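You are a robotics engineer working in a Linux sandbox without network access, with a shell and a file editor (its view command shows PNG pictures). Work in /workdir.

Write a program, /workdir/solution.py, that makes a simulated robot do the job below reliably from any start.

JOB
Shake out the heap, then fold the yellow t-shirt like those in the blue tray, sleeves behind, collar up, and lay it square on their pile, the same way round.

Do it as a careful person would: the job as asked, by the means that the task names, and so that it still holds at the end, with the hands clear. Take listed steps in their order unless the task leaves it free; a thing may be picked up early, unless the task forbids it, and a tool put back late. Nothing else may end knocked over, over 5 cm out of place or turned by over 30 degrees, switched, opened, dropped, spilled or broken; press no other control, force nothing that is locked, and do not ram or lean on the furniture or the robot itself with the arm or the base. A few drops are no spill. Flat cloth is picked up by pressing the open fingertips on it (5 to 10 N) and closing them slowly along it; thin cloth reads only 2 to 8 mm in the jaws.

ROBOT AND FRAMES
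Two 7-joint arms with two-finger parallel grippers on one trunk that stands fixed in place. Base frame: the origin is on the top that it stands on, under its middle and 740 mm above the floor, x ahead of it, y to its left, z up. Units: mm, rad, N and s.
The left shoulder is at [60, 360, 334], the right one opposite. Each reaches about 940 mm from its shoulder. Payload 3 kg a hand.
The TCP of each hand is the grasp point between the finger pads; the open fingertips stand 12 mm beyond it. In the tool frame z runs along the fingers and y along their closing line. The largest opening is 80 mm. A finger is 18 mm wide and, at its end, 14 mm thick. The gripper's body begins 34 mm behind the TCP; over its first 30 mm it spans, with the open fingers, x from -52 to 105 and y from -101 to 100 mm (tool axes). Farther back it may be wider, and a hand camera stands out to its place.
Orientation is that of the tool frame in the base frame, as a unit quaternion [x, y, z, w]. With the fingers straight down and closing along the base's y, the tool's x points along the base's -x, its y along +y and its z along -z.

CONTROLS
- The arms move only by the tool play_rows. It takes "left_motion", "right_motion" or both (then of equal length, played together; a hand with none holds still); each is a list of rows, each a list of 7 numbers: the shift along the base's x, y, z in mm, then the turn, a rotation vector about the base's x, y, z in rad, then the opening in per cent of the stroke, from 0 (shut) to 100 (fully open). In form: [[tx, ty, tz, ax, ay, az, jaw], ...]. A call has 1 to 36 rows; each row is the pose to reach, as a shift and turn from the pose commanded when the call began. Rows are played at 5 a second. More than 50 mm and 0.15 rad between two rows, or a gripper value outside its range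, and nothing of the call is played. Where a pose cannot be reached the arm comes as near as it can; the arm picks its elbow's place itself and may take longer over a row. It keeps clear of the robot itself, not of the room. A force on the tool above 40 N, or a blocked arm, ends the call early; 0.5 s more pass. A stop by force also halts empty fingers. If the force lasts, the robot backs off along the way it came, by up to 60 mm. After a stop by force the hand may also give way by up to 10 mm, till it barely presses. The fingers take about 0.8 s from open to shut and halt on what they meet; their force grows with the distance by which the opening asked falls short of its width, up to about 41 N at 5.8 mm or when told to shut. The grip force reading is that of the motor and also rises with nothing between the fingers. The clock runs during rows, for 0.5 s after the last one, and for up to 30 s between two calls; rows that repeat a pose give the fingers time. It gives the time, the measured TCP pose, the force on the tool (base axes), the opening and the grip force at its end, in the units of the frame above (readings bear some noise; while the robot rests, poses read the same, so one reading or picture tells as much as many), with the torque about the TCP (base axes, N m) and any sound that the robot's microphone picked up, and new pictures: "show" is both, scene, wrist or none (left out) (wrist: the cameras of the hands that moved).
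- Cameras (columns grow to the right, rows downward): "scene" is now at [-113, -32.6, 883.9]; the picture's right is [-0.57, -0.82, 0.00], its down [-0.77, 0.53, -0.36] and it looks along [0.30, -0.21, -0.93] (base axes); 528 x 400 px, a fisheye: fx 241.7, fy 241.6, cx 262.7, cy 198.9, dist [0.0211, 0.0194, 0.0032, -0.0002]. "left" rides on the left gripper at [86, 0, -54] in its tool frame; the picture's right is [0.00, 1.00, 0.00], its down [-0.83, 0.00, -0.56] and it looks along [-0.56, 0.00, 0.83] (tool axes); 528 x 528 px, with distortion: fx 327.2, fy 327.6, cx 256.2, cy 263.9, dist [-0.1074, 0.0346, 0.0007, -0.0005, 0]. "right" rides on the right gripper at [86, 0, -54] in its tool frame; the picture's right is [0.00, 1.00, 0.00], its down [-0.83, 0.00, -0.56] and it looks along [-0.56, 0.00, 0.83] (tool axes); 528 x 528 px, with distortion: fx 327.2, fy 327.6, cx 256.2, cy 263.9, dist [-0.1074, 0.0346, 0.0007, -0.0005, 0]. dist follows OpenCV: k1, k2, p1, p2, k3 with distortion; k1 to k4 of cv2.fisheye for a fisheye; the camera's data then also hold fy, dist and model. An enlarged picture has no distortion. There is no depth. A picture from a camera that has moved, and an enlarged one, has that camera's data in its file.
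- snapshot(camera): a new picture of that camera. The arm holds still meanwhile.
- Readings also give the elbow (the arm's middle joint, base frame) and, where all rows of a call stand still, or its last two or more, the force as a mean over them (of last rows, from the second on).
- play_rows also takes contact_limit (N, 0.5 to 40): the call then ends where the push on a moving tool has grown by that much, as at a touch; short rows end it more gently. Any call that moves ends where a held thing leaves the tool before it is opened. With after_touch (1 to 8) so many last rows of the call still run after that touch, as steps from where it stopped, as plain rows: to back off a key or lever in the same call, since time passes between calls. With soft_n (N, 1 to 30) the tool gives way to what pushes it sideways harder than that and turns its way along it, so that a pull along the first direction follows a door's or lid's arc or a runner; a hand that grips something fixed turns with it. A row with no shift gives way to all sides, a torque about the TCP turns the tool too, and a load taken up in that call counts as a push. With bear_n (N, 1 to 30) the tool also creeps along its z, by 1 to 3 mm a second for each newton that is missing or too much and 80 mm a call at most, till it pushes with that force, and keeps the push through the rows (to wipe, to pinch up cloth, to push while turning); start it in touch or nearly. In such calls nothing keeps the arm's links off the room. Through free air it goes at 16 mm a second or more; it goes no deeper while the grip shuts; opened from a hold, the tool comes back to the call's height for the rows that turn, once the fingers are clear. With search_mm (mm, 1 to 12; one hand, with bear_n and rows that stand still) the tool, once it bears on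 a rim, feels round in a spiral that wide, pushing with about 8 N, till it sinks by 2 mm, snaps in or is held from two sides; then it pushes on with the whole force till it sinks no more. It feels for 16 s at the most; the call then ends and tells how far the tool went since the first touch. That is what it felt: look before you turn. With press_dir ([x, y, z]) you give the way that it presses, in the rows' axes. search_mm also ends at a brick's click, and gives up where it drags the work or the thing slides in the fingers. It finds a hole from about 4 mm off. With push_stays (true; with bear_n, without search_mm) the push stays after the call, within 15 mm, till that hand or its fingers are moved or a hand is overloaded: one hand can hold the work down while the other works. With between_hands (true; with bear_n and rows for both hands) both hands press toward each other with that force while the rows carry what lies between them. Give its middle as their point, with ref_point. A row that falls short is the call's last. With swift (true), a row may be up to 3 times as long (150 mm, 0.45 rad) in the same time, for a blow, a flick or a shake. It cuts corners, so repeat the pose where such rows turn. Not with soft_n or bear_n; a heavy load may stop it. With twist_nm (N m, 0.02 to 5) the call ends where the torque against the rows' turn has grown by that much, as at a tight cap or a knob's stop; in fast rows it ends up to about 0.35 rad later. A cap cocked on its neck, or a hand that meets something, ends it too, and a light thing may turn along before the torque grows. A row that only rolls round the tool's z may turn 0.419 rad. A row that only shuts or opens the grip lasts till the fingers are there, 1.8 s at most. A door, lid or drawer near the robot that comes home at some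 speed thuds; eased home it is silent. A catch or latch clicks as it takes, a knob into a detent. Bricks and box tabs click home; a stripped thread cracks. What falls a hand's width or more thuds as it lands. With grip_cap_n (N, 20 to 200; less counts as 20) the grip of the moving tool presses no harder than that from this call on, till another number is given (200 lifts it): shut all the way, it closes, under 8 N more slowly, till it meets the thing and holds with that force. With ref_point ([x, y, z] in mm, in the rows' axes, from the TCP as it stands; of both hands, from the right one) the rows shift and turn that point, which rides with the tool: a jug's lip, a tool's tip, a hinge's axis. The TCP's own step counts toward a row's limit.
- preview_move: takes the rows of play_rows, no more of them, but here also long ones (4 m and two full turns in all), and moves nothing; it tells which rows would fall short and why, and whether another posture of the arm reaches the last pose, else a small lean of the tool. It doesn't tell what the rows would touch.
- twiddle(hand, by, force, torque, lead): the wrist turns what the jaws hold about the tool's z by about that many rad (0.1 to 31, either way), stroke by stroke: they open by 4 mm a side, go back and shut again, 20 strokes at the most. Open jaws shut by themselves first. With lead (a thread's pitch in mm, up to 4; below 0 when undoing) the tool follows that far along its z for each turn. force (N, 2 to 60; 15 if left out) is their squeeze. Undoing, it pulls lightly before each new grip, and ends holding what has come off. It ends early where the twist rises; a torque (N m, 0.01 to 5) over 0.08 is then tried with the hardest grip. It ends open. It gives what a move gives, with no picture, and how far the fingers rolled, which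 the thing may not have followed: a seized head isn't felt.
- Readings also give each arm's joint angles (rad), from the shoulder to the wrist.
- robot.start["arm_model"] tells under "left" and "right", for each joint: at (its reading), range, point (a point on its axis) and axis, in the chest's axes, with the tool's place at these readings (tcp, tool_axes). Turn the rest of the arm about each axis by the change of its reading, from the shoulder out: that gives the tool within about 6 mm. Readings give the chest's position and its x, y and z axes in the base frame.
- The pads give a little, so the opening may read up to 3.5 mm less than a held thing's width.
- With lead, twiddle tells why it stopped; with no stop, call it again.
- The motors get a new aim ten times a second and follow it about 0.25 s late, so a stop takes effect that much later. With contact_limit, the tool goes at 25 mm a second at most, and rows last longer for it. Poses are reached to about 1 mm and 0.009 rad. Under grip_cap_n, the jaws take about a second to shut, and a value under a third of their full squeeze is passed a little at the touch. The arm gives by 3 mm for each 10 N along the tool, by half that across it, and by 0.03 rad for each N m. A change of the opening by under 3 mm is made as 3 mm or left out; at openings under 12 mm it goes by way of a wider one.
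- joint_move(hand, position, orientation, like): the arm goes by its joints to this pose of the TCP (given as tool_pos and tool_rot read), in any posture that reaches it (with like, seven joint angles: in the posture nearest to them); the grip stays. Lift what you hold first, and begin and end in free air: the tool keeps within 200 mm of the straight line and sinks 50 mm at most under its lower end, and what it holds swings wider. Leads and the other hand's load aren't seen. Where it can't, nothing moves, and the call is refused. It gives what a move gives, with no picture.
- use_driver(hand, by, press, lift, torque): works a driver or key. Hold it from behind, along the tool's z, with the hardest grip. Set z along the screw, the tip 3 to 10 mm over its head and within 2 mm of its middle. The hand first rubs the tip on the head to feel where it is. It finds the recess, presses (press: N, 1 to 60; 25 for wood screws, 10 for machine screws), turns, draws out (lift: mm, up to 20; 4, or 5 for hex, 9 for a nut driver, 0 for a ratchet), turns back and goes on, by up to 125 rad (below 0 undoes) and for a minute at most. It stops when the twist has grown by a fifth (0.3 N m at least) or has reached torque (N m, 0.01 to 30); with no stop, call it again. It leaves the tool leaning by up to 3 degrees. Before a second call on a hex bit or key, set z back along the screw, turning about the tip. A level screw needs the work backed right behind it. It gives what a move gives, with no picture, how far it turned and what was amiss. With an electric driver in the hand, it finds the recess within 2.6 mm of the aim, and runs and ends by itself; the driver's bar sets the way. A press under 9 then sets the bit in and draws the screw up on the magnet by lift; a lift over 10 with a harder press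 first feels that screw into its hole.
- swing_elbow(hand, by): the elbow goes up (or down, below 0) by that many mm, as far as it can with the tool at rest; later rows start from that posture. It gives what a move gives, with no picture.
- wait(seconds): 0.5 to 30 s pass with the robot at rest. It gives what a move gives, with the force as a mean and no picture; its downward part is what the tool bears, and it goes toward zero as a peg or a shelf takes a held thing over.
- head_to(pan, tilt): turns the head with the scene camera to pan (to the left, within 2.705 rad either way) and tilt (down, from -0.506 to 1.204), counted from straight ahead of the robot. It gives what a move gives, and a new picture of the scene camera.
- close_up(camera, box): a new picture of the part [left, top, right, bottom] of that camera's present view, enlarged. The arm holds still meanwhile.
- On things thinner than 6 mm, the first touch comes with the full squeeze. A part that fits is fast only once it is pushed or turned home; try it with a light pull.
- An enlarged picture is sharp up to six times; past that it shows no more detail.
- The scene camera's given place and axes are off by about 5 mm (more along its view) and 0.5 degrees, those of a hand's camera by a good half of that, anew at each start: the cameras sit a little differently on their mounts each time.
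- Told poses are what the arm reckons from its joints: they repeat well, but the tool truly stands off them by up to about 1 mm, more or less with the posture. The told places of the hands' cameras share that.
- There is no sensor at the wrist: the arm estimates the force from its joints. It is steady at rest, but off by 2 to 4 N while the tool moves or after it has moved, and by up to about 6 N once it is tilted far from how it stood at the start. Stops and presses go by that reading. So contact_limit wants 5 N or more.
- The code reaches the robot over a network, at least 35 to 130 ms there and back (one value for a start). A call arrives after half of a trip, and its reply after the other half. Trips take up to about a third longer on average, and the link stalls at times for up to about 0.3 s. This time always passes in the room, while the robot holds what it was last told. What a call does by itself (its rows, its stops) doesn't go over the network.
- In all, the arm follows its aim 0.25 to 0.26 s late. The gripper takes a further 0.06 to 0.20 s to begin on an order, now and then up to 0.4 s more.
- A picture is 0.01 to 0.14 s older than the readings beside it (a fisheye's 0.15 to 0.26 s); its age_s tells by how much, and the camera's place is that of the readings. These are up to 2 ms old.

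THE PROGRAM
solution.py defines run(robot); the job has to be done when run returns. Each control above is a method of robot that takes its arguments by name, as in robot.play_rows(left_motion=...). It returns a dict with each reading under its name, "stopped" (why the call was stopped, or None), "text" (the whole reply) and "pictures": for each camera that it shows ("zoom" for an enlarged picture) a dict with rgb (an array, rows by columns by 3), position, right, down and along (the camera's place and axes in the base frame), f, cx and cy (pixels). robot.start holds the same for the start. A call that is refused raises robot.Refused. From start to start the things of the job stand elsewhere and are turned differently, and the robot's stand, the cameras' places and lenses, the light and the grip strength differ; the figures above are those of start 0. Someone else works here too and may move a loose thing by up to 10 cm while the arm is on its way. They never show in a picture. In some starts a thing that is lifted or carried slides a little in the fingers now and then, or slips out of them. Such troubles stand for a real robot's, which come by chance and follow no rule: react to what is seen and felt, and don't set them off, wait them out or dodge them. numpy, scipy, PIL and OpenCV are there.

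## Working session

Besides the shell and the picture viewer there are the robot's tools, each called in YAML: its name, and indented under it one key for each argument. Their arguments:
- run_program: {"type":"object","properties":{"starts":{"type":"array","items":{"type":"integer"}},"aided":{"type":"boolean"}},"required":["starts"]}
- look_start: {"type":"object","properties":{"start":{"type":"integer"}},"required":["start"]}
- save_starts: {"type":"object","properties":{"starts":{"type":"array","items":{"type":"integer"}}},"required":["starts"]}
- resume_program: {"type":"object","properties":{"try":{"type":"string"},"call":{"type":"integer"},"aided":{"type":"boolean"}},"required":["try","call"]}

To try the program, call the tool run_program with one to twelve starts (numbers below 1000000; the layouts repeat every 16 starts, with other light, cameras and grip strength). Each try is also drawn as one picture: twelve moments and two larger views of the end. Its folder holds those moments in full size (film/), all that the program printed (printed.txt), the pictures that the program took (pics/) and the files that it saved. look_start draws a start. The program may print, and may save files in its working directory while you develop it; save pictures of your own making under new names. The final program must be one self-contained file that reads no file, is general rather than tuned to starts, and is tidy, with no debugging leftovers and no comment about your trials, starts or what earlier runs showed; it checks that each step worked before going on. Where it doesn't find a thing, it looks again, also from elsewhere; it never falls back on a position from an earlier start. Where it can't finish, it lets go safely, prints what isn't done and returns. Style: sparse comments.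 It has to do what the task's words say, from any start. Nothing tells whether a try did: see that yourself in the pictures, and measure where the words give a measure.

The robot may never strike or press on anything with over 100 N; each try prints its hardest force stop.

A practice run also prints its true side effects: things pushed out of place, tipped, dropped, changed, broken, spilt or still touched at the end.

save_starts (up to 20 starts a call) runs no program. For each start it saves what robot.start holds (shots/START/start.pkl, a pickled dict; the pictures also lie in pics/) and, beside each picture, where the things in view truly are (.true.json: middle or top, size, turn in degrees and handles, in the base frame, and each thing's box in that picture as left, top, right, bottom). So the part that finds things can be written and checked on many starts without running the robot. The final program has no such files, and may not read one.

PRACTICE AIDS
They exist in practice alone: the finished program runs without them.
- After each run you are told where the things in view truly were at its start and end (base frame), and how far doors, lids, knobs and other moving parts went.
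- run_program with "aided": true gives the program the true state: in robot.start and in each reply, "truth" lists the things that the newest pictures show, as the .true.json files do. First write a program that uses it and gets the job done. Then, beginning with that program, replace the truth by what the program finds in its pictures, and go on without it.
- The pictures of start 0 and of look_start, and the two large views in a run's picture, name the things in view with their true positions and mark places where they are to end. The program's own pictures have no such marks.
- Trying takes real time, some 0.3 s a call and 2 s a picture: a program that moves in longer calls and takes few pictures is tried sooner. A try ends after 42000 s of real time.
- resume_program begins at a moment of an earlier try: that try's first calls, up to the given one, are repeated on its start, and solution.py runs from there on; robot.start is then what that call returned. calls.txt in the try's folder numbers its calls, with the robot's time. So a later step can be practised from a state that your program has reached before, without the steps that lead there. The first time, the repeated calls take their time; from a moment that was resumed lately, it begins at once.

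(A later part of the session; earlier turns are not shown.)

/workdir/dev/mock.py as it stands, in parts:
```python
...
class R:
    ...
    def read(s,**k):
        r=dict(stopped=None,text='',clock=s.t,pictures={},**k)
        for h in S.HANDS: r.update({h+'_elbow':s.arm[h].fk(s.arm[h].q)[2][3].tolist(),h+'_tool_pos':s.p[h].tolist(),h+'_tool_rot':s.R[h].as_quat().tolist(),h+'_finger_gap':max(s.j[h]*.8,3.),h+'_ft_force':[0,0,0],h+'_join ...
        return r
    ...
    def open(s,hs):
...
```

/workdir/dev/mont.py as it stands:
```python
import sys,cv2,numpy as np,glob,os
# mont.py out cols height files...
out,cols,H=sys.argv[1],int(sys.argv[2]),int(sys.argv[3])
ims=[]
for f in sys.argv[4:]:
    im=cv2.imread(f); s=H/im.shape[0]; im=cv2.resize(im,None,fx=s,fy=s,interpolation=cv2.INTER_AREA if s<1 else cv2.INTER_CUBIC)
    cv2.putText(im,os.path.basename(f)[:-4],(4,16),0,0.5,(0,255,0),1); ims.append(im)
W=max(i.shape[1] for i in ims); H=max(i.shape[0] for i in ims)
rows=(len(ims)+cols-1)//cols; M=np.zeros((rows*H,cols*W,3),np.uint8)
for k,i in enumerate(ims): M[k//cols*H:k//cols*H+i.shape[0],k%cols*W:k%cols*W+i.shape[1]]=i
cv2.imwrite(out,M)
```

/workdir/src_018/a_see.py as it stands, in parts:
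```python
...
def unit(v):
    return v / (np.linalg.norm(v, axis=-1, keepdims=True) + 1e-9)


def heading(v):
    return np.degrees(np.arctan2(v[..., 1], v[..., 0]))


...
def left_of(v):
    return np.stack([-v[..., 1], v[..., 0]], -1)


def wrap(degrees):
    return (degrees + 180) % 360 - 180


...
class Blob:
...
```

View /workdir/view/m.png

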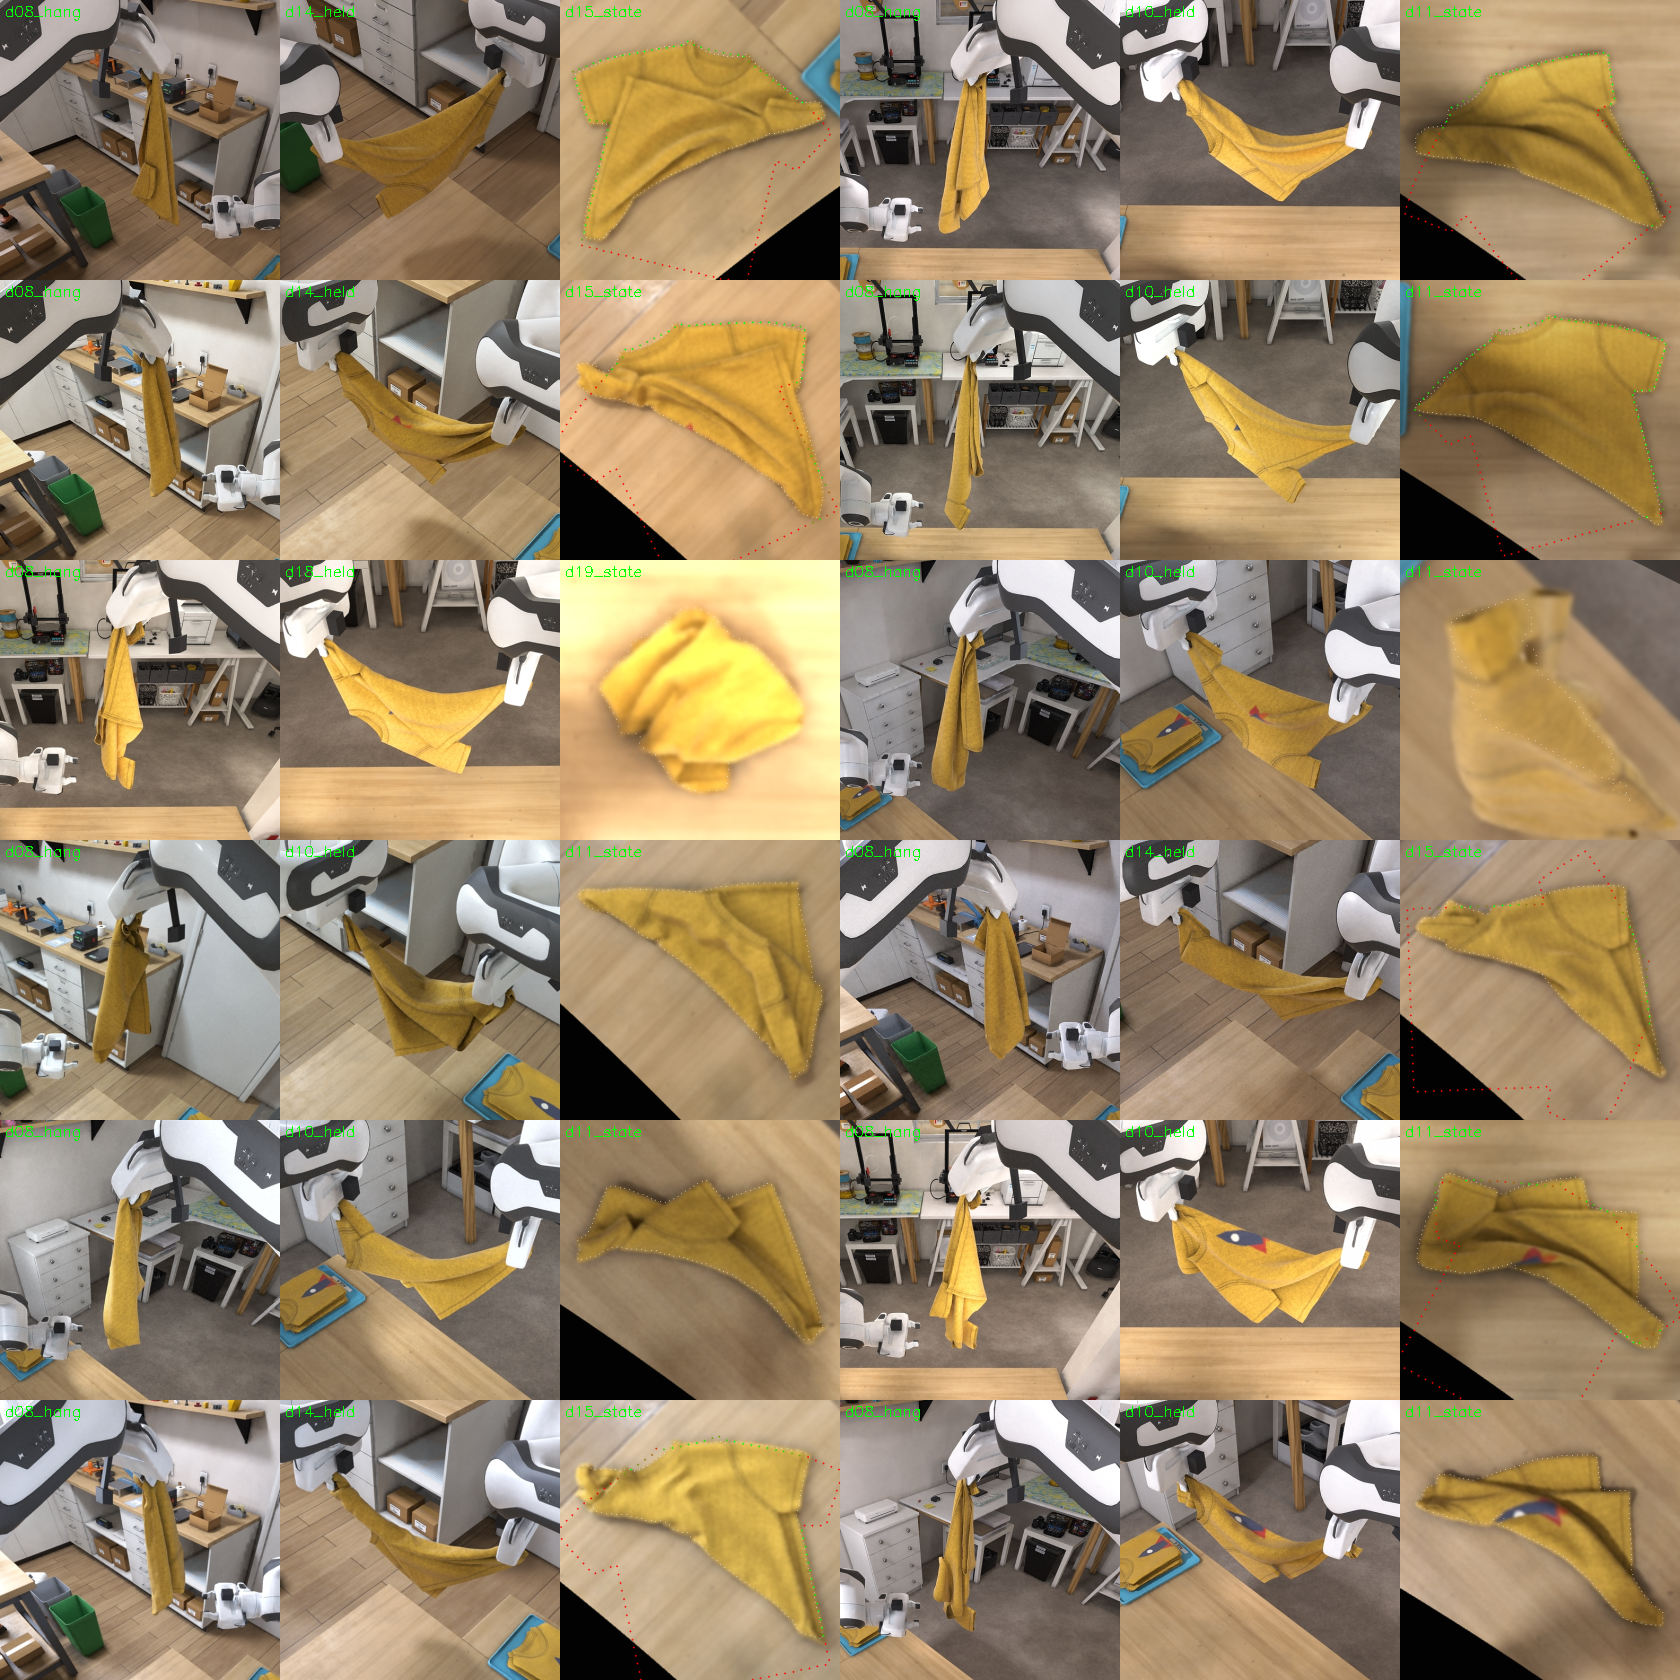

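```bash
cd /workdir/runs; grep -n 'mv\|place\|draw\|peek' 010_start2/log.txt | sed -n 28,48p | cut -c1-250; ls 010_start2/film 010_start14/film; python3 ../dev/mont.py ../view/m.png 4 400 010_start2/d05* 010_start2/d09* 010_start2/d10* 010_start2/d12* 010_start14/d13* 010_start14/d17* 010_start14/d18* 010_start14/film/04* 010_start13/d05* 010_start13/d09* 010_start3/d05* 010_start3/d09*
```

```text
35:[33 46s]   mv 1532 l [430, 428, 104] F[-1, -2, 0] g43.7 q[-0.3, 0.0, 0.1, 2.8, -0.0, 0.3, -2.3] e(-49,15) r [212, 53, 105] F[1, 0, 0] g44.0 q[0.9, 0.2, 0.3, 2.6, -0.1, 0.4, 0.3] e(-123,-114)
36:[34 48s]   mv 1620 l [456, 162, 543] F[0, -2, -1] g43.7 q[-0.3, -0.2, 0.7, 1.6, 0.1, 1.9, -0.1] e(-49,-47) r [520, -400, 380] F[0, 1, -1] g44.0 q[0.3, -0.3, -0.3, 2.3, -0.1, 1.2, -0.5] e(31,32)
38:[35 48s] draw 11 state [[528.0, 91.0, 1.0], [535.0, 100.0, 162.0], [440.0, 192.0, 493.0], [441.0, 167.0, 16.0]] [422.0, 95.0, 263.0] 498.0 0.11
39:[37 50s]   mv 1701 l [582, 158, 152] F[-1, -1, 1] g46.6 q[-0.3, 0.4, 0.6, 2.2, -0.3, 0.7, -0.6] e(-130,-2) r [520, -400, 380] F[1, 0, -1] g44.0 q[0.3, -0.3, -0.3, 2.3, -0.1, 1.2, -0.5] e(32,32)
40:[38 53s]   mv 1711 l [582, 158, 62] F[-1, -2, 0] g0.0 q[-0.1, 0.6, 0.5, 2.2, -0.5, 0.5, -0.4] e(-168,-5)
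42:[39 53s] peek 12 setback [[534.0, 89.0, 2.0], [554.0, 127.0, 2.0], [498.0, 209.0, 24.0], [436.0, 165.0, 1.0]] [367.0, 88.0, 16.0] 77.0
43:[40 54s]   mv 1718 l [582, 159, 62] F[-2, -1, 1] g59.9 q[-0.1, 0.6, 0.5, 2.1, -0.5, 0.5, -0.4] e(-168,-4) r [520, -400, 380] F[1, 0, 0] g60.3 q[0.3, -0.3, -0.3, 2.3, -0.1, 1.2, -0.5] e(32,32)
44:[41 55s]   mv 1722 l [582, 159, 200] F[0, 0, 0] g59.9 q[-0.3, 0.3, 0.7, 2.2, -0.2, 0.8, -0.6] e(-113,-8) r [520, -400, 380] F[2, 0, 0] g60.3 q[0.3, -0.3, -0.3, 2.3, -0.1, 1.2, -0.5] e(33,31)
45:[42 56s]   mv 1727 l [520, 399, 380] F[-2, 0, 0] g59.9 q[-0.6, -0.3, 0.4, 2.3, 0.2, 1.2, -0.7] e(-28,-48) r [520, -400, 380] F[0, 0, 2] g60.3 q[0.3, -0.3, -0.3, 2.3, -0.1, 1.2, -0.5] e(32,32)
46:[44 58s]   mv 1739 l [457, 137, 544] F[-1, -1, -1] g59.9 q[-0.5, -0.2, 0.9, 1.6, 0.1, 1.9, -0.1] e(-60,-55) r [520, -400, 380] F[0, 2, 0] g60.3 q[0.3, -0.3, -0.3, 2.3, -0.1, 1.2, -0.5] e(34,32)
48:[45 58s] draw 13 state [[534.0, 89.0, 2.0], [554.0, 127.0, 2.0], [498.0, 209.0, 24.0], [436.0, 165.0, 1.0]] [367.0, 88.0, 16.0] 77.0 0.24
49:[47 60s]   mv 1749 l [448, 150, 122] F[-1, -1, -1] g48.1 q[-0.3, 0.1, 0.8, 2.6, -0.2, 0.5, -0.6] e(-98,-22) r [520, -400, 380] F[2, 0, 1] g60.3 q[0.3, -0.3, -0.3, 2.3, -0.1, 1.2, -0.5] e(32,32)
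50:[48 63s]   mv 1948 l [448, 149, 33] F[0, -1, 2] g5.2 q[-0.1, 0.4, 0.4, 2.5, -0.7, 0.3, -0.3] e(-158,-21)
51:[49 67s]   mv 2150 l [554, 70, 739] F[-1, -2, -1] g4.8 q[-0.3, -0.2, 0.6, 1.4, 0.4, 1.2, -0.4] e(-42,-45) r [670, -175, 340] F[-3, 2, 3] g78.1 q[0.3, 0.7, -0.5, 1.4, 1.4, 2.1, -2.2] e(-211,-43)
53:[51 67s] peek 14 setback [[618.0, 17.0, 570.0], [612.0, 89.0, 576.0], [556.0, 135.0, 609.0], [580.0, 22.0, 560.0]] [520.0, 3.0, 650.0] 770.0
54:[52 68s]   mv 2235 r [670, -175, 339] F[-3, 3, 2] g78.1 q[0.3, 0.7, -0.5, 1.4, 1.4, 2.1, -2.2] e(-212,-44)
55:[53 70s]   mv 2396 r [519, -400, 381] F[1, 0, 0] g78.1 q[0.3, -0.3, -0.4, 2.3, -0.1, 1.2, -0.5] e(39,38)
56:[54 73s]   mv 2538 l [330, 0, 110] F[-2, -1, 0] g4.8 q[-0.0, 0.3, 0.9, 2.5, -0.5, 0.5, 0.2] e(-137,-60)
57:[55 74s]   mv 2590 l [331, 0, 110] F[-2, -1, 0] g60.3 q[-0.0, 0.3, 0.9, 2.5, -0.5, 0.5, 0.2] e(-137,-58) r [520, -399, 380] F[0, 0, 0] g60.3 q[0.3, -0.3, -0.4, 2.3, -0.1, 1.2, -0.5] e(35,37)
58:[56 75s]   mv 2625 l [331, 1, 200] F[-1, -1, 0] g60.3 q[-0.1, -0.1, 1.0, 2.5, 0.2, 0.7, -0.3] e(-51,-71) r [520, -399, 380] F[-1, 0, 0] g60.3 q[0.3, -0.3, -0.4, 2.3, -0.1, 1.2, -0.5] e(35,37)
59:[57 77s]   mv 2668 l [519, 399, 380] F[-1, -1, -1] g60.3 q[-0.4, -0.3, 0.3, 2.3, 0.1, 1.2, -0.7] e(-16,-32) r [520, -400, 380] F[2, 1, 1] g60.3 q[0.3, -0.3, -0.4, 2.3, -0.1, 1.2, -0.5] e(37,38)ls: cannot access '010_start2/film': No such file or directory
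ls: cannot access '010_start14/film': No such file or directory
[ WARN:0@0.044] global loadsave.cpp:275 findDecoder imread_('010_start14/film/04*'): can't open/read file: check file path/integrity
Traceback (most recent call last):
  File "/workdir/runs/../dev/mont.py", line 6, in <module>
    im=cv2.imread(f); s=H/im.shape[0]; im=cv2.resize(im,None,fx=s,fy=s,interpolation=cv2.INTER_AREA if s<1 else cv2.INTER_CUBIC)
                          ^^^^^^^^
AttributeError: 'NoneType' object has no attribute 'shape'
```

View /workdir/view/m.png

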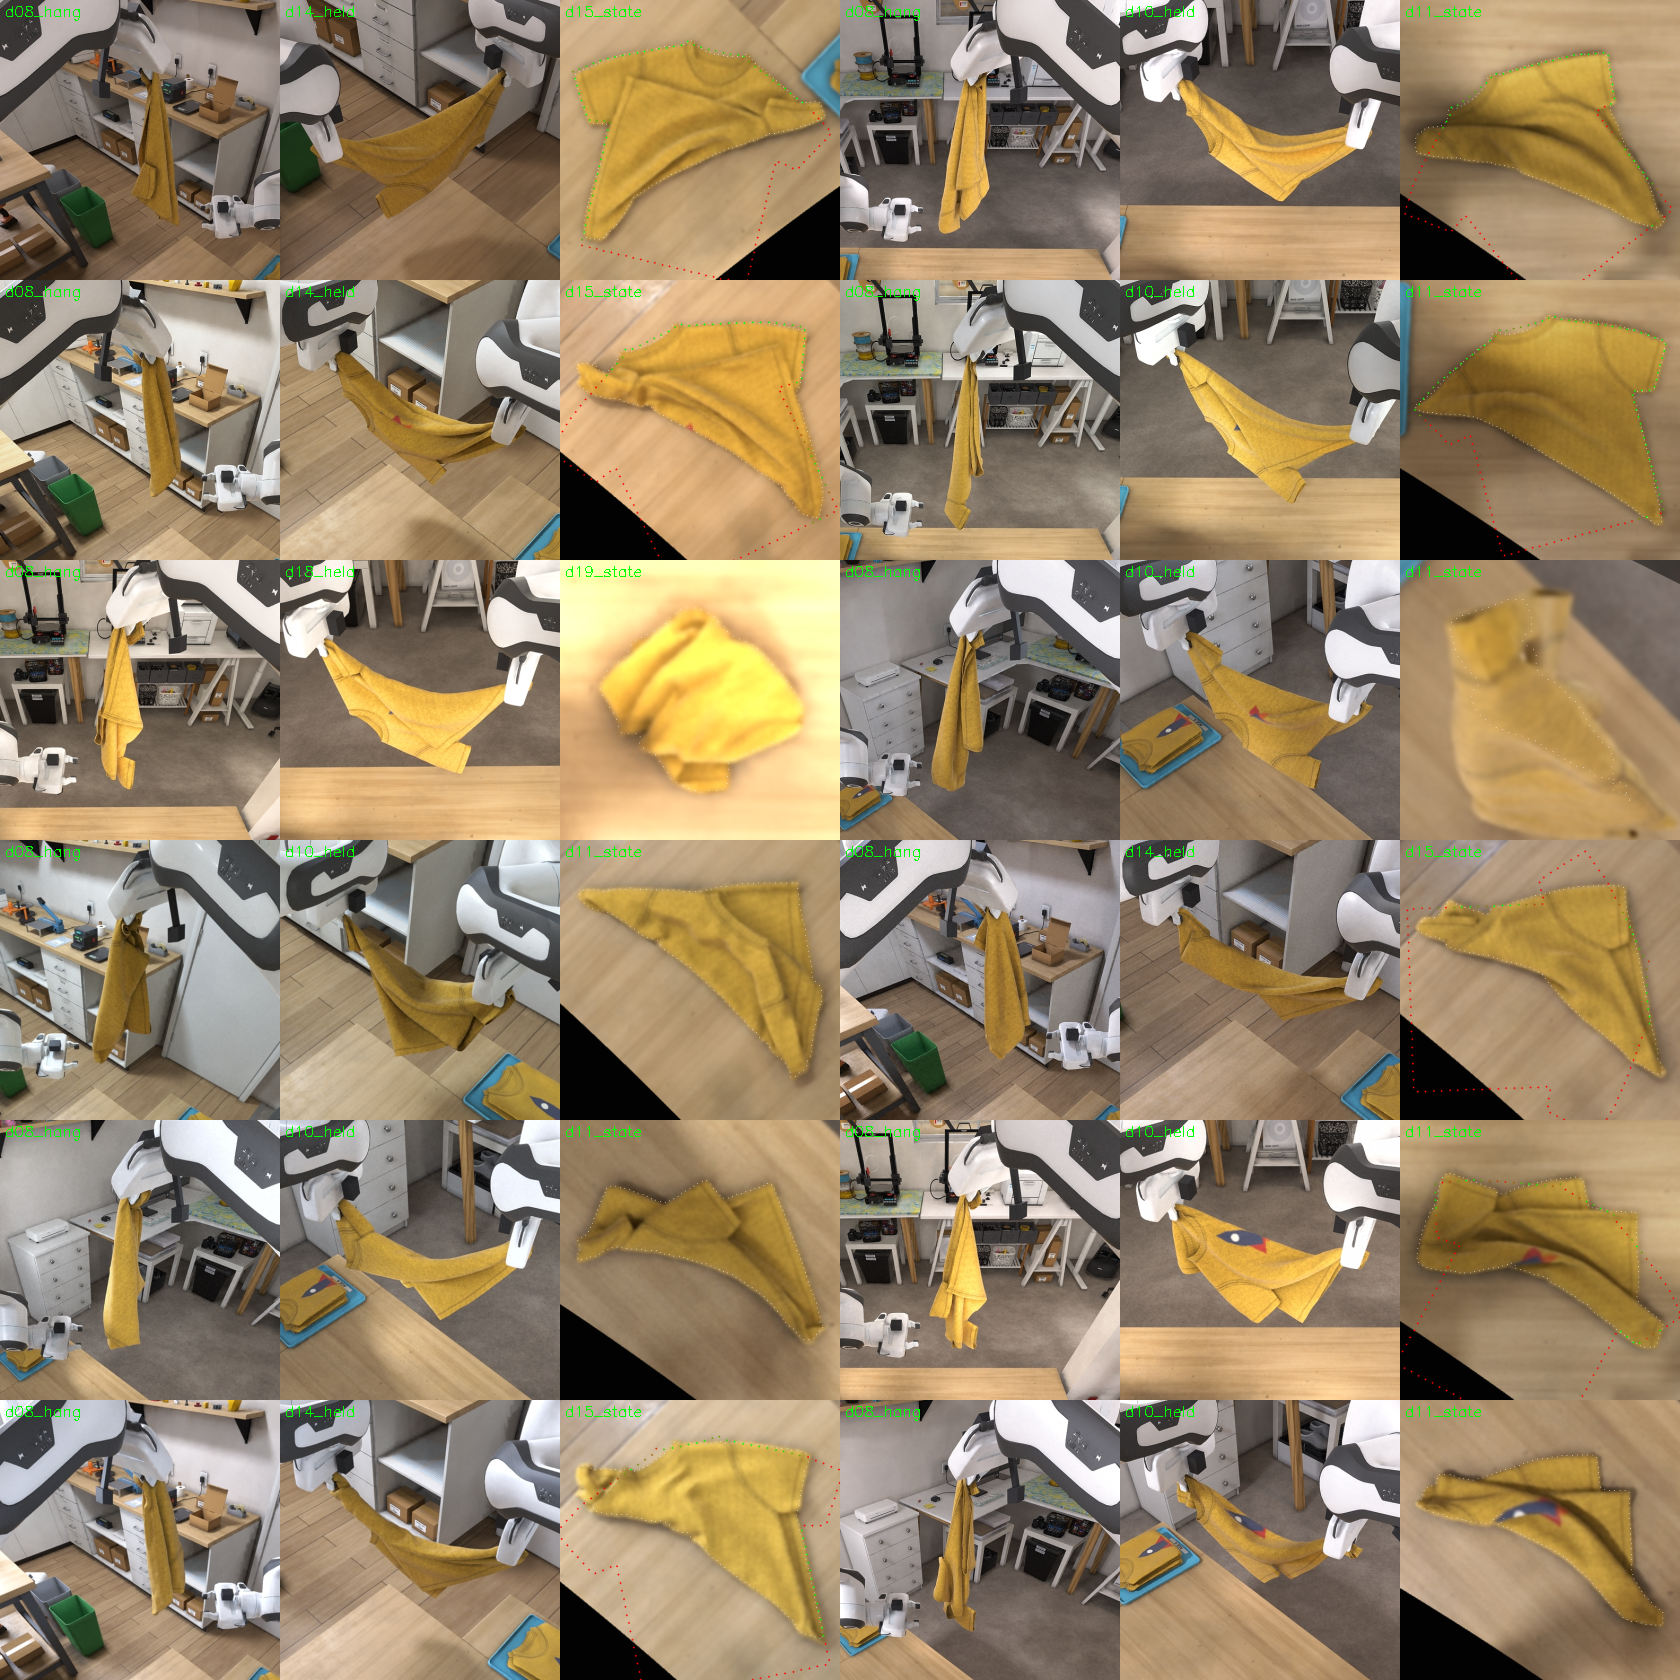

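```bash
cd /workdir/runs; python3 ../dev/mont.py ../view/m.png 4 330 010_start2/d05* 010_start2/d09* 010_start2/d10* 010_start2/d14* 010_start14/d13* 010_start14/d17* 010_start13/d05* 010_start13/d09* 010_start3/d05* 010_start3/d09* 010_start7/d05* 010_start7/d09*; for s in 1 10 12 13 14 2 3 4 5 7 8 9; do echo == $s; grep -h 'hang\|length\|held' 010_start$s/log.txt | head -7 | cut -c1-170| sed 's/\.0//g'; done | head -70
```

```text
== 1
[16 19s] peek 4 hang [[602, -46, 367], [554, -80, 438], [564, -102, 610], [541, 2, 438]] [528, -116, 633] 752
[25 30s] peek 8 hang [[549, 79, 729], [610, 106, 469], [643, 82, 263], [510, 94, 448]] [547, 37, 338] 759
[33 37s] peek 12 hang [[547, 78, 730], [601, 97, 467], [623, 64, 260], [499, 81, 448]] [535, 19, 340] 759
[35 42s] length 450
[39 48s] peek 14 held [[480, 224, 388], [606, 54, 156], [728, -197, 391], [537, 99, 98]] [662, -101, 199] 411
[52 69s] peek 20 held [[479, 217, 69], [635, 29, 65], [672, -31, 345], [453, 289, 381]] [631, 140, 425] 449
[83 117s] peek 32 held [[549, 260, 67], [720, 48, 72], [749, -26, 384], [492, 306, 376]] [570, 103, 412] 449
== 10
[16 19s] peek 4 hang [[571, 6, 388], [608, 51, 462], [553, 63, 614], [656, 31, 485]] [568, 84, 658] 755
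[25 30s] peek 8 hang [[535, -87, 756], [543, -113, 507], [564, -44, 274], [607, -94, 443]] [582, -70, 341] 768
[27 37s] length 430
[31 45s] peek 10 held [[562, -194, 418], [607, -38, 175], [731, 222, 410], [633, -19, 117]] [698, 166, 289] 423
[54 79s] peek 20 hang [[561, 54, 731], [511, 81, 448], [525, 65, 233], [615, 51, 412]] [562, -24, 321] 743
[63 90s] peek 24 hang [[559, -9, 281], [505, -24, 444], [528, -100, 745], [560, -69, 320]] [536, -112, 551] 766
[65 95s] length 427
== 12
[16 23s] peek 4 hang [[547, 85, 359], [584, 31, 452], [625, 52, 638], [578, -2, 455]] [638, 45, 692] 761
[24 30s] peek 8 hang [[541, 80, 359], [580, 28, 452], [624, 51, 638], [575, -4, 456]] [637, 45, 691] 761
[33 44s] peek 12 hang [[539, -79, 728], [630, -84, 472], [610, -49, 265], [579, -14, 441]] [511, 12, 337] 757
[35 49s] length 437
[39 55s] peek 14 held [[455, -243, 390], [585, -74, 161], [703, 170, 390], [559, -84, 110]] [667, 103, 263] 423
[52 79s] peek 20 held [[163, 131, 66], [347, 312, 122], [392, 246, 368], [108, 65, 405]] [306, 193, 363] 439
[64 98s] peek 25 hang [[526, 44, 280], [563, -19, 407], [604, 25, 746], [600, 15, 364]] [624, 64, 613] 753
== 13
[16 18s] peek 4 hang [[597, -21, 397], [628, 62, 469], [556, 51, 607], [661, 29, 492]] [582, 80, 657] 756
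[25 29s] peek 8 hang [[549, -76, 739], [519, -100, 453], [500, -51, 232], [630, -123, 418]] [540, -76, 310] 750
[27 37s] length 484
[31 44s] peek 10 held [[495, -212, 394], [593, -10, 162], [739, 231, 399], [553, -60, 85]] [700, 122, 190] 411
[44 64s] peek 16 held [[207, 61, 67], [421, 271, 74], [482, 333, 384], [134, 46, 392]] [347, 145, 396] 440
[57 85s] peek 22 held [[189, 81, 81], [415, 282, 84], [482, 343, 406], [151, 22, 394]] [341, 156, 385] 444
== 14
[16 22s] peek 4 hang [[569, 51, 364], [588, 79, 421], [572, 94, 580], [606, -15, 473]] [622, 109, 684] 750
[25 32s] peek 8 hang [[535, -84, 728], [511, -5, 579], [508, -93, 323], [555, 10, 467]] [519, -46, 360] 765
[27 37s] length 388
[34 44s] peek 12 hang [[588, 15, 323], [505, 41, 455], [542, 75, 719], [572, 106, 484]] [567, 86, 746] 769
[36 48s] length 399
[43 56s] peek 16 hang [[536, -89, 747], [534, -125, 527], [567, -10, 275], [593, -109, 430]] [587, -92, 331] 763
[45 60s] length 445
== 2
[16 20s] peek 4 hang [[568, 49, 359], [602, 49, 420], [611, 66, 600], [604, -10, 472]] [631, 99, 697] 754
[25 30s] peek 8 hang [[544, -82, 719], [547, -62, 471], [631, -52, 275], [610, -6, 455]] [573, 42, 347] 759
[27 34s] length 441
[31 41s] peek 10 held [[481, -131, 383], [602, 33, 155], [725, 278, 396], [507, -20, 87]] [644, 194, 161] 411
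[50 67s] SETBACK the hanging shirt was not seen
[68 90s] peek 19 hang [[609, -109, 425], [635, -3, 518], [528, 4, 622], [571, 2, 471]] [532, -65, 617] 761
[77 100s] peek 23 hang [[541, 79, 725], [582, 112, 510], [604, 82, 267], [494, 0, 403]] [590, 75, 321] 755
== 3
[16 24s] peek 4 hang [[556, 50, 475], [598, 54, 506], [618, 61, 634], [538, 13, 464]] [624, 61, 673] 765
[25 35s] peek 8 hang [[549, -81, 716], [555, -151, 477], [574, -10, 308], [536, -86, 750]] [619, -100, 545] 763
[27 38s] length 418
[31 45s] peek 10 held [[421, -280, 380], [448, -88, 209], [708, 65, 398], [431, -273, 415]] [618, -149, 281] 416
[53 77s] peek 16 hang [[543, -89, 340], [536, -43, 323], [630, -59, 470], [506, -87, 543]] [570, -83, 704] 741
[62 87s] peek 20 hang [[550, 72, 716], [536, 84, 759], [585, -16, 439], [582, 87, 395]] [516, 29, 351] 768
[64 92s] length 386
== 4
[16 21s] peek 4 hang [[524, 67, 350], [604, 53, 435], [608, 71, 642], [593, -11, 456]] [632, 75, 689] 769
[24 28s] peek 8 hang [[524, 71, 350], [606, 57, 434], [608, 72, 642], [594, -10, 455]] [632, 76, 688] 768
[33 38s] peek 12 hang [[534, -93, 737], [603, -113, 480], [613, -9, 274], [621, -71, 460]] [622, 14, 360] 760
[35 42s] length 453
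[39 49s] peek 14 held [[454, -258, 405], [584, -100, 160], [699, 171, 397], [642, -92, 152]] [669, 86, 349] 410
[53 73s] peek 19 hang [[586, 74, 713], [616, 18, 448], [597, 98, 248], [518, 73, 428]] [560, 83, 335] 748
[62 85s] peek 23 hang [[593, -93, 292], [568, 19, 454], [548, -81, 706], [527, -71, 369]] [495, -94, 628] 769
== 5
[16 20s] peek 4 hang [[513, 64, 349], [570, 68, 413], [593, 33, 615], [571, -17, 453]] [636, 62, 683] 752
[25 30s] peek 8 hang [[532, -90, 751], [615, -116, 506], [582, -19, 284], [637, -54, 460]] [528, -28, 349] 766
[27 34s] length 425
[31 40s] peek 10 held [[558, -200, 411], [593, -32, 170], [720, 214, 413], [668, 71, 217]] [681, 187, 276] 421
[53 70s] peek 16 hang [[661, 2, 540], [659, 82, 620], [558, 110, 489], [591, 71, 643]] [519, 68, 538] 754
[62 81s] peek 20 hang [[614, -29, 300], [610, -74, 429], [555, -87, 718], [491, -33, 464]] [533, -54, 726] 773
```

View /workdir/view/m.png

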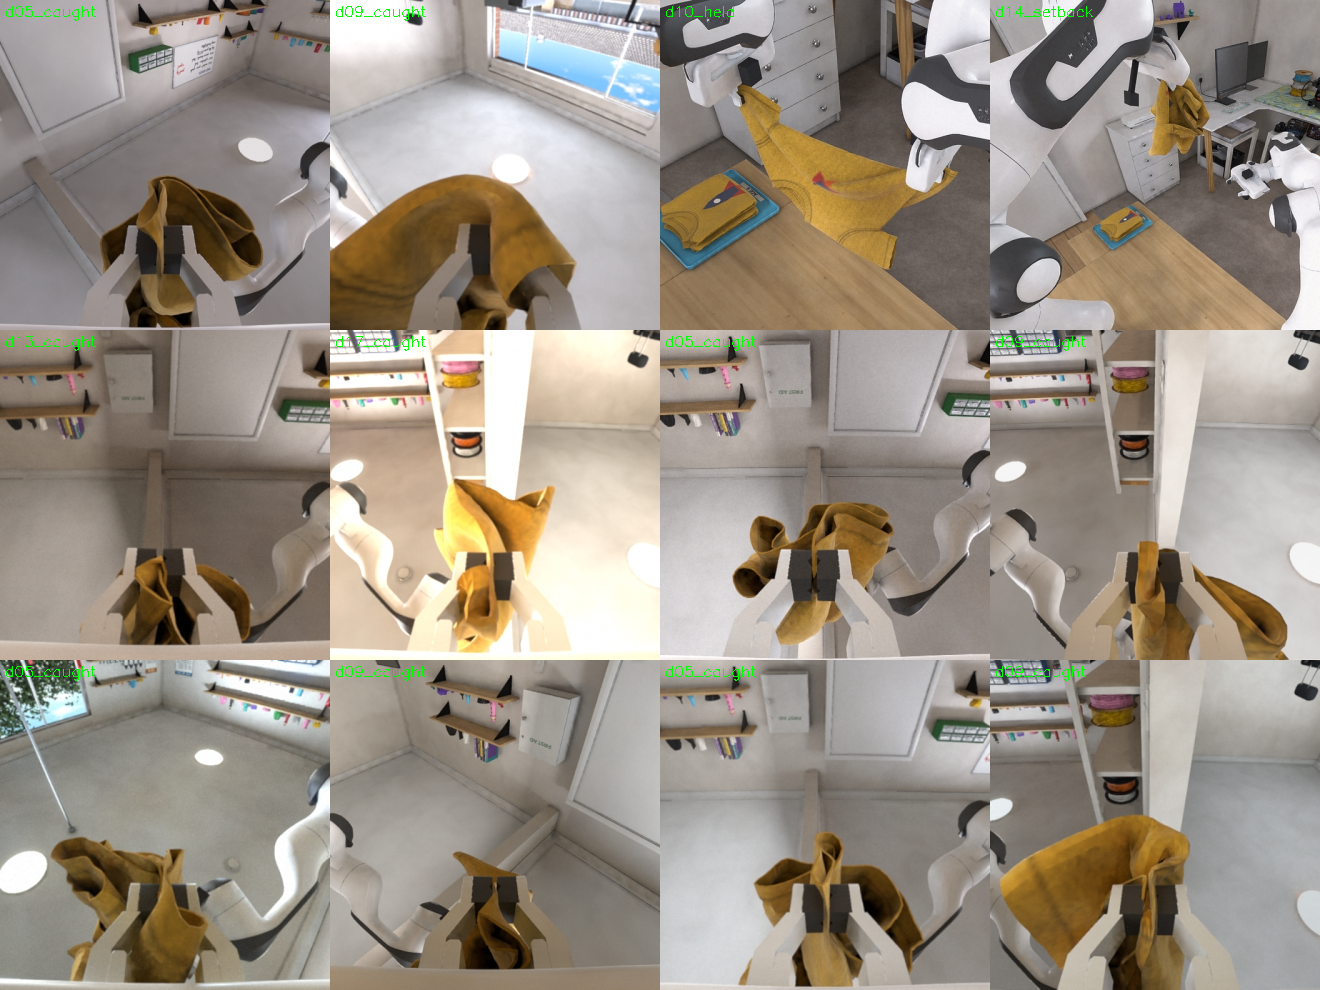

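```bash
cd /workdir; df -h . | tail -1; cat > dev/states.py <<'E'
import glob,re,os,pickle,numpy as np,cv2
out=[]
for d in sorted(glob.glob('/workdir/runs/0*')):
    if not os.path.exists(d+'/log.txt'): continue
    L=open(d+'/log.txt').read().split('\n')
    for i,l in enumerate(L):
        m=re.search(r'shirt area (\d+) (\w+)',l)
        if m and i+1<len(L):
            k=re.search(r'draw (\d+) state (.*)',L[i+1])
            if not k: continue
            f='%s/d%02d_state.png'%(d,int(k[1]))
            if os.path.exists(f) and int(m[1])>40000: out.append((f,int(m[1]),m[2]=='True',k[2]))
pickle.dump(out,open('/workdir/dev/states.pkl','wb')); print(len(out))
big=[o for o in out if o[1]>110000]; print(len(big))
os.system('python3 /workdir/dev/mont.py /workdir/view/m.png 9 200 '+' '.join(o[0] for o in big[:63]))
E
python3 dev/states.py
```

```text
/dev/vda        252G  1.9G   80G   3% /
89
28
```

View /workdir/view/m.png

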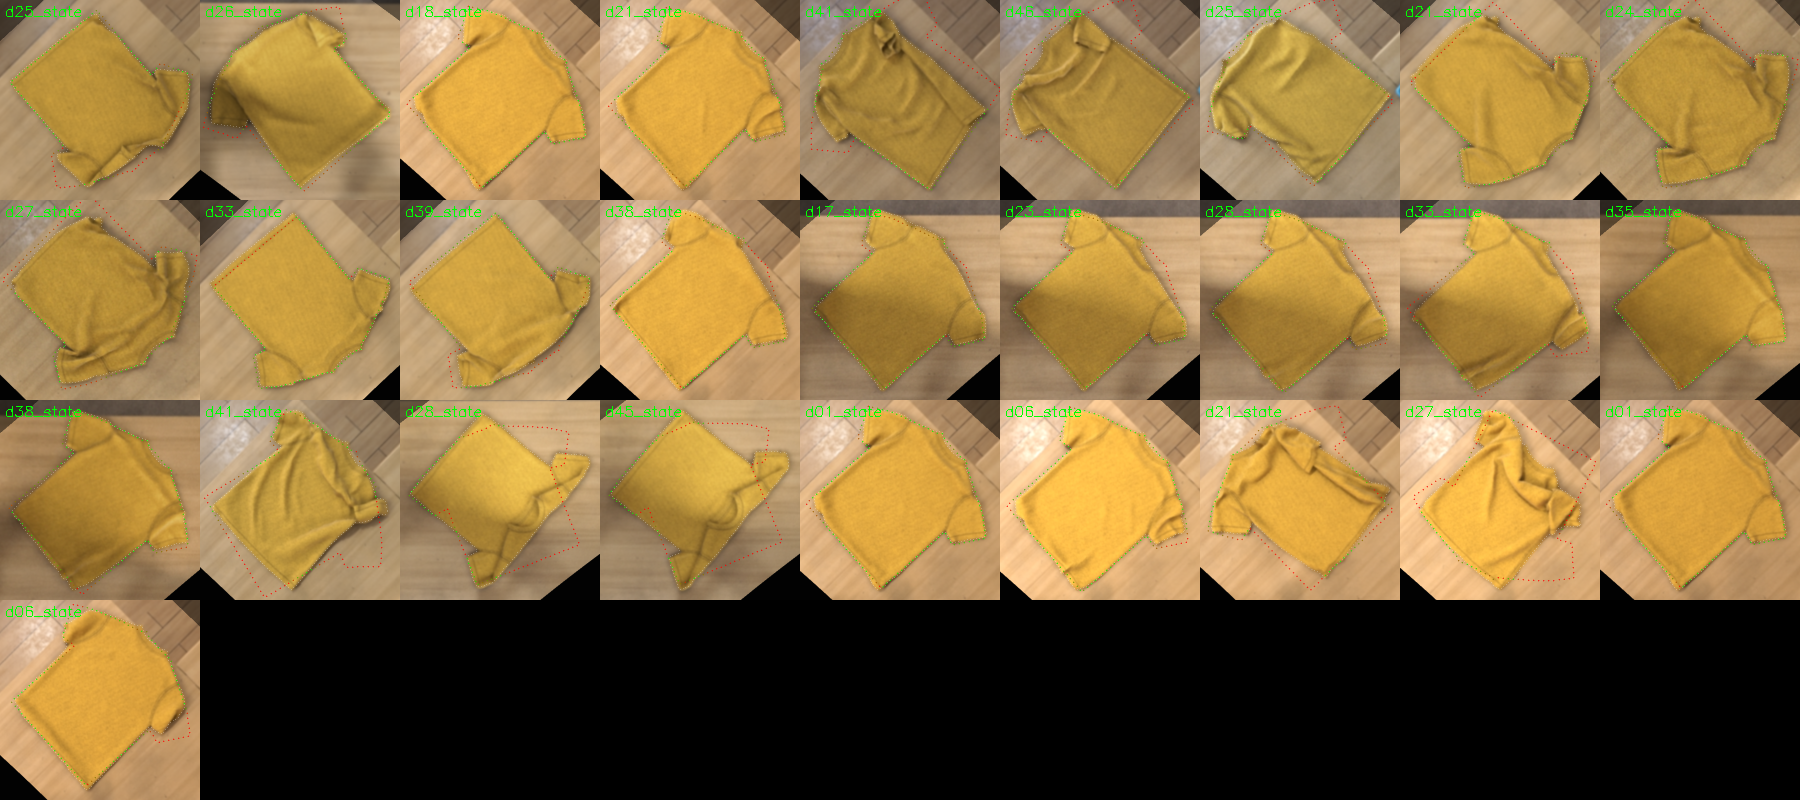

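```bash
cd /workdir; cat > dev/edges_test.py <<'E'
import pickle,numpy as np,cv2,sys,importlib.util,os
from scipy.ndimage import maximum_filter1d,binary_fill_holes
from itertools import permutations
exec(open('/workdir/src/a_see.py').read())
class V: pass
def load(f,area):
    im=cv2.imread(f); o=np.ascontiguousarray(np.rot90(im[:,::-1],-1))
    g=cv2.medianBlur(o,5).astype(np.float32)+4; b,gg,r=np.moveaxis(g,-1,0)
    m=(b<0.585*gg)&(r>0.93*gg)&(gg>22)|(r>1.9*gg)|((b>1.17*gg)&(gg<1.3*r))
    m=cv2.morphologyEx(m.astype(np.uint8),cv2.MORPH_CLOSE,np.ones((5,5),np.uint8))
    n,l,s,_=cv2.connectedComponentsWithStats(m); k=1+np.argmax(s[1:,4]); m=binary_fill_holes(l==k)
    v=V(); v.res=np.sqrt(area/m.sum()); v.low=np.zeros(2); v.seen=np.ones_like(m); v.red=v.navy=np.zeros_like(m); v.points=lambda q:v.res*np.argwhere(q)[:,::-1]
    return Blob(v,m),o
def straight_edges(blob):
    outline=blob.outline; n=len(outline)
    bend=wrap(heading(np.roll(outline,-10,0)-outline)-heading(outline-np.roll(outline,10,0)))
    corners=np.flatnonzero((bend>42)&(bend==maximum_filter1d(bend,15,mode="wrap")))
    edges=[]
    for a,b in permutations(corners,2):
        chord=outline[b]-outline[a]; length=np.linalg.norm(chord); outward=-left_of(chord/length)
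        off=(outline[np.arange(a,b+n*(b<a))%n]-outline[a])@outward
        if not 200<length<390 or off.max()>45 or off.min()<-75: continue
        sides=[unit(outline[(k+40*w)%n]-outline[(k+5*w)%n])@-outward for k,w in((a,-1),(b,1))]
        skew=np.degrees(np.arccos(np.clip(sides,-1,1)))
        cost=((length-305)/30)**2+(off.max()/14)**2+(off.min()/30)**2+np.minimum((skew/22)**2,2).sum()+np.sum(np.maximum(70-bend[[a,b]],0)/12)
        edges.append((cost,outline[a],outline[b],length))
    return sorted(edges,key=lambda e:e[0]),outline[corners]
if __name__=='__main__':
    S=pickle.load(open('/workdir/dev/states.pkl','rb')); lo,hi=map(int,sys.argv[1:3]); fs=[]
    os.system('rm -rf /tmp/e; mkdir /tmp/e')
    for k,(f,area,mot,t) in enumerate(S):
        if not lo<area<=hi: continue
        b,o=load(f,area); E,C=straight_edges(b); px=lambda q:tuple((q/b.view.res).astype(int).tolist())
        for c in C: cv2.circle(o,px(c),5,(255,255,255),1)
        for e,col in list(zip(E,((255,0,0),(255,0,255))))[::-1]: cv2.line(o,px(e[1]),px(e[2]),col,3 if col[2]==0 else 1)
        g='/tmp/e/%d %s.png'%(k,' '.join('%.1f'%e[0] for e in E[:2])+(' L%d'%E[0][3] if E else '')); cv2.imwrite(g,o); fs.append('"%s"'%g)
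    os.system('python3 /workdir/dev/mont.py /workdir/view/m.png 9 200 '+' '.join(fs))
E
python3 dev/edges_test.py 40000 110000
```

```text
(no output)
```

View /workdir/view/m.png

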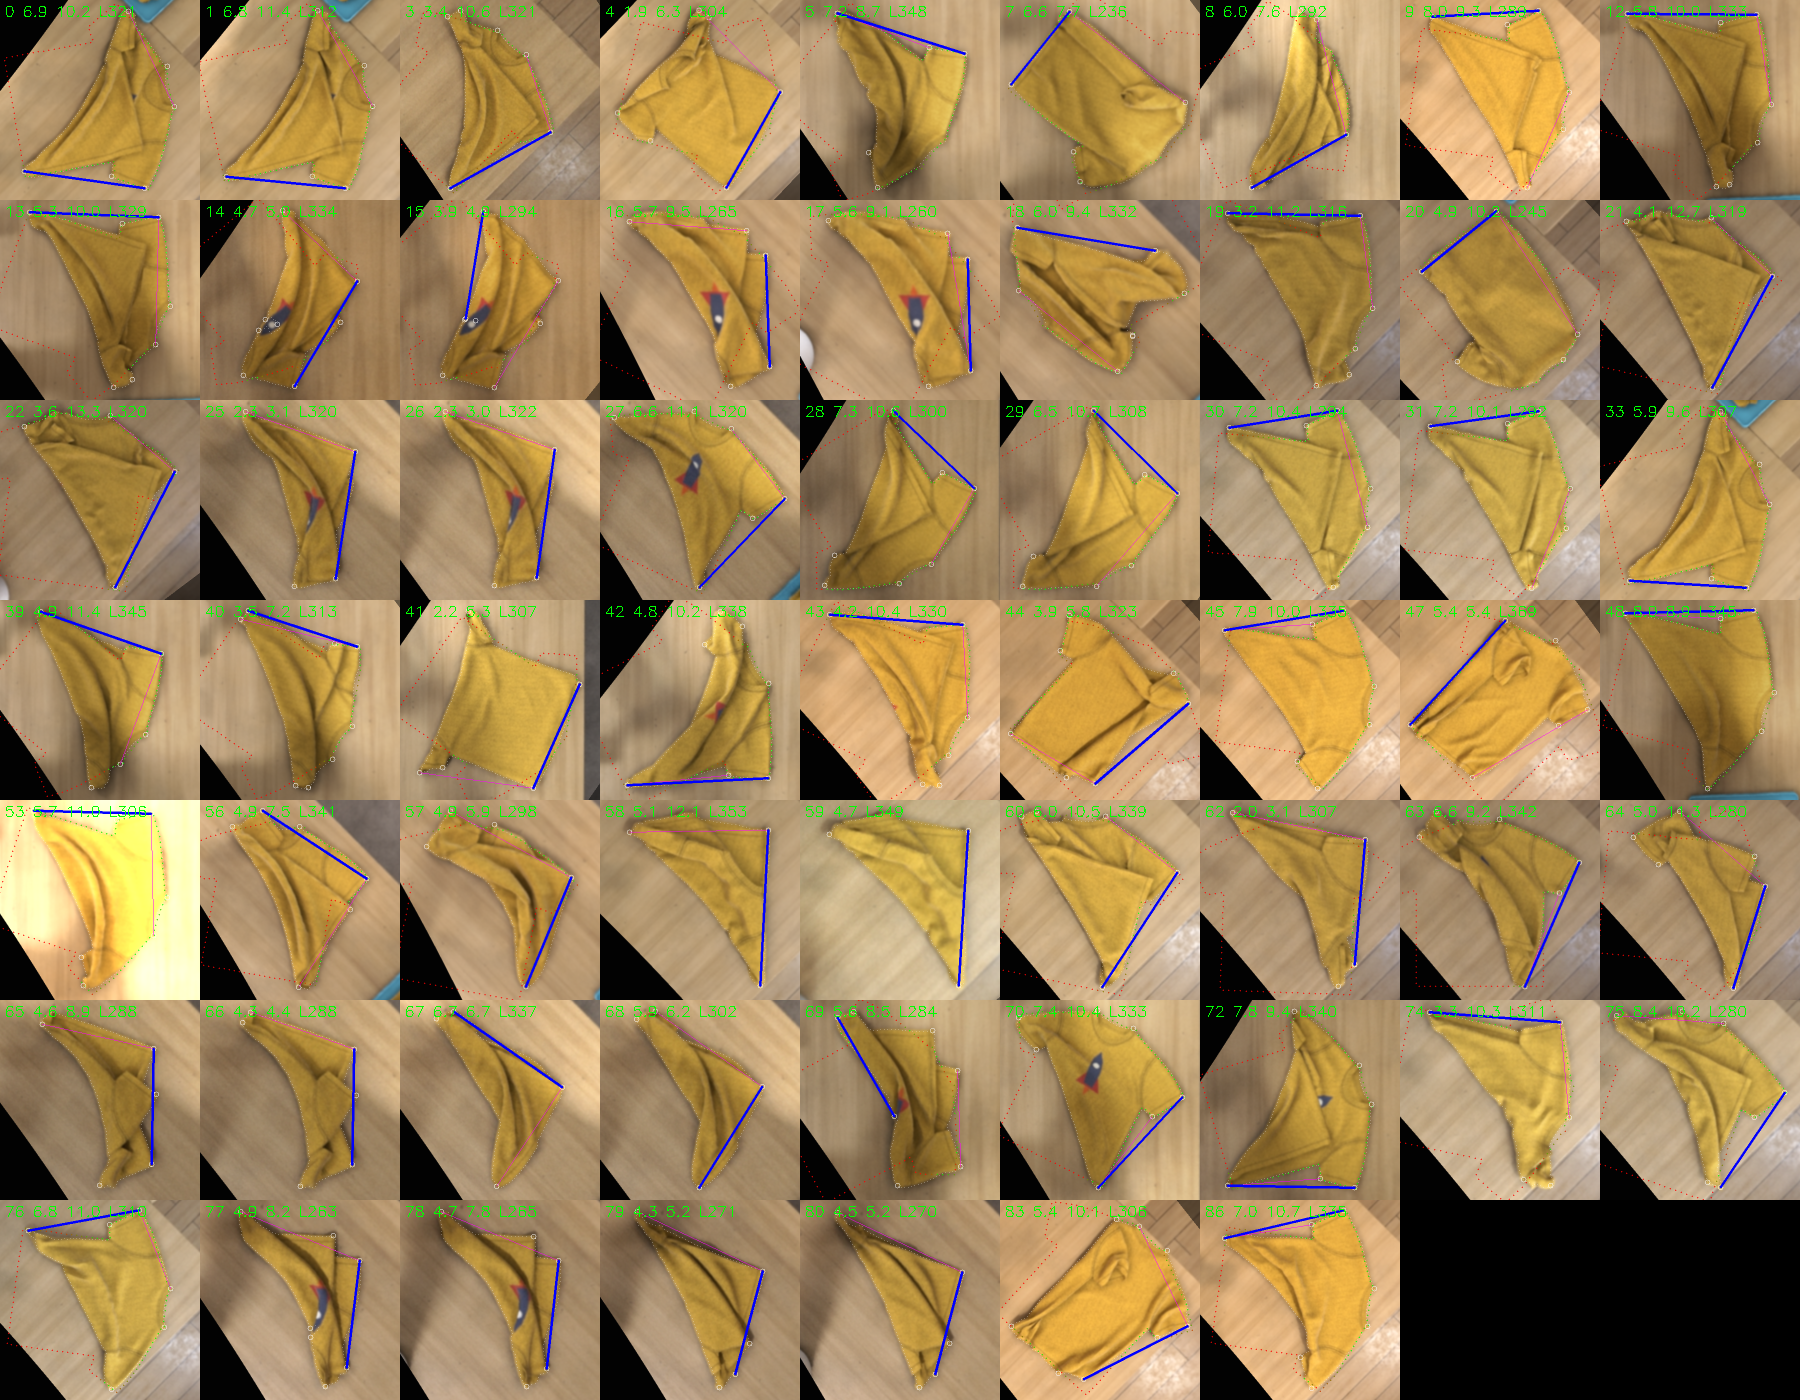

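```bash
cd /workdir; python3 dev/edges_test.py 110000 200000
```

```text
(no output)
```

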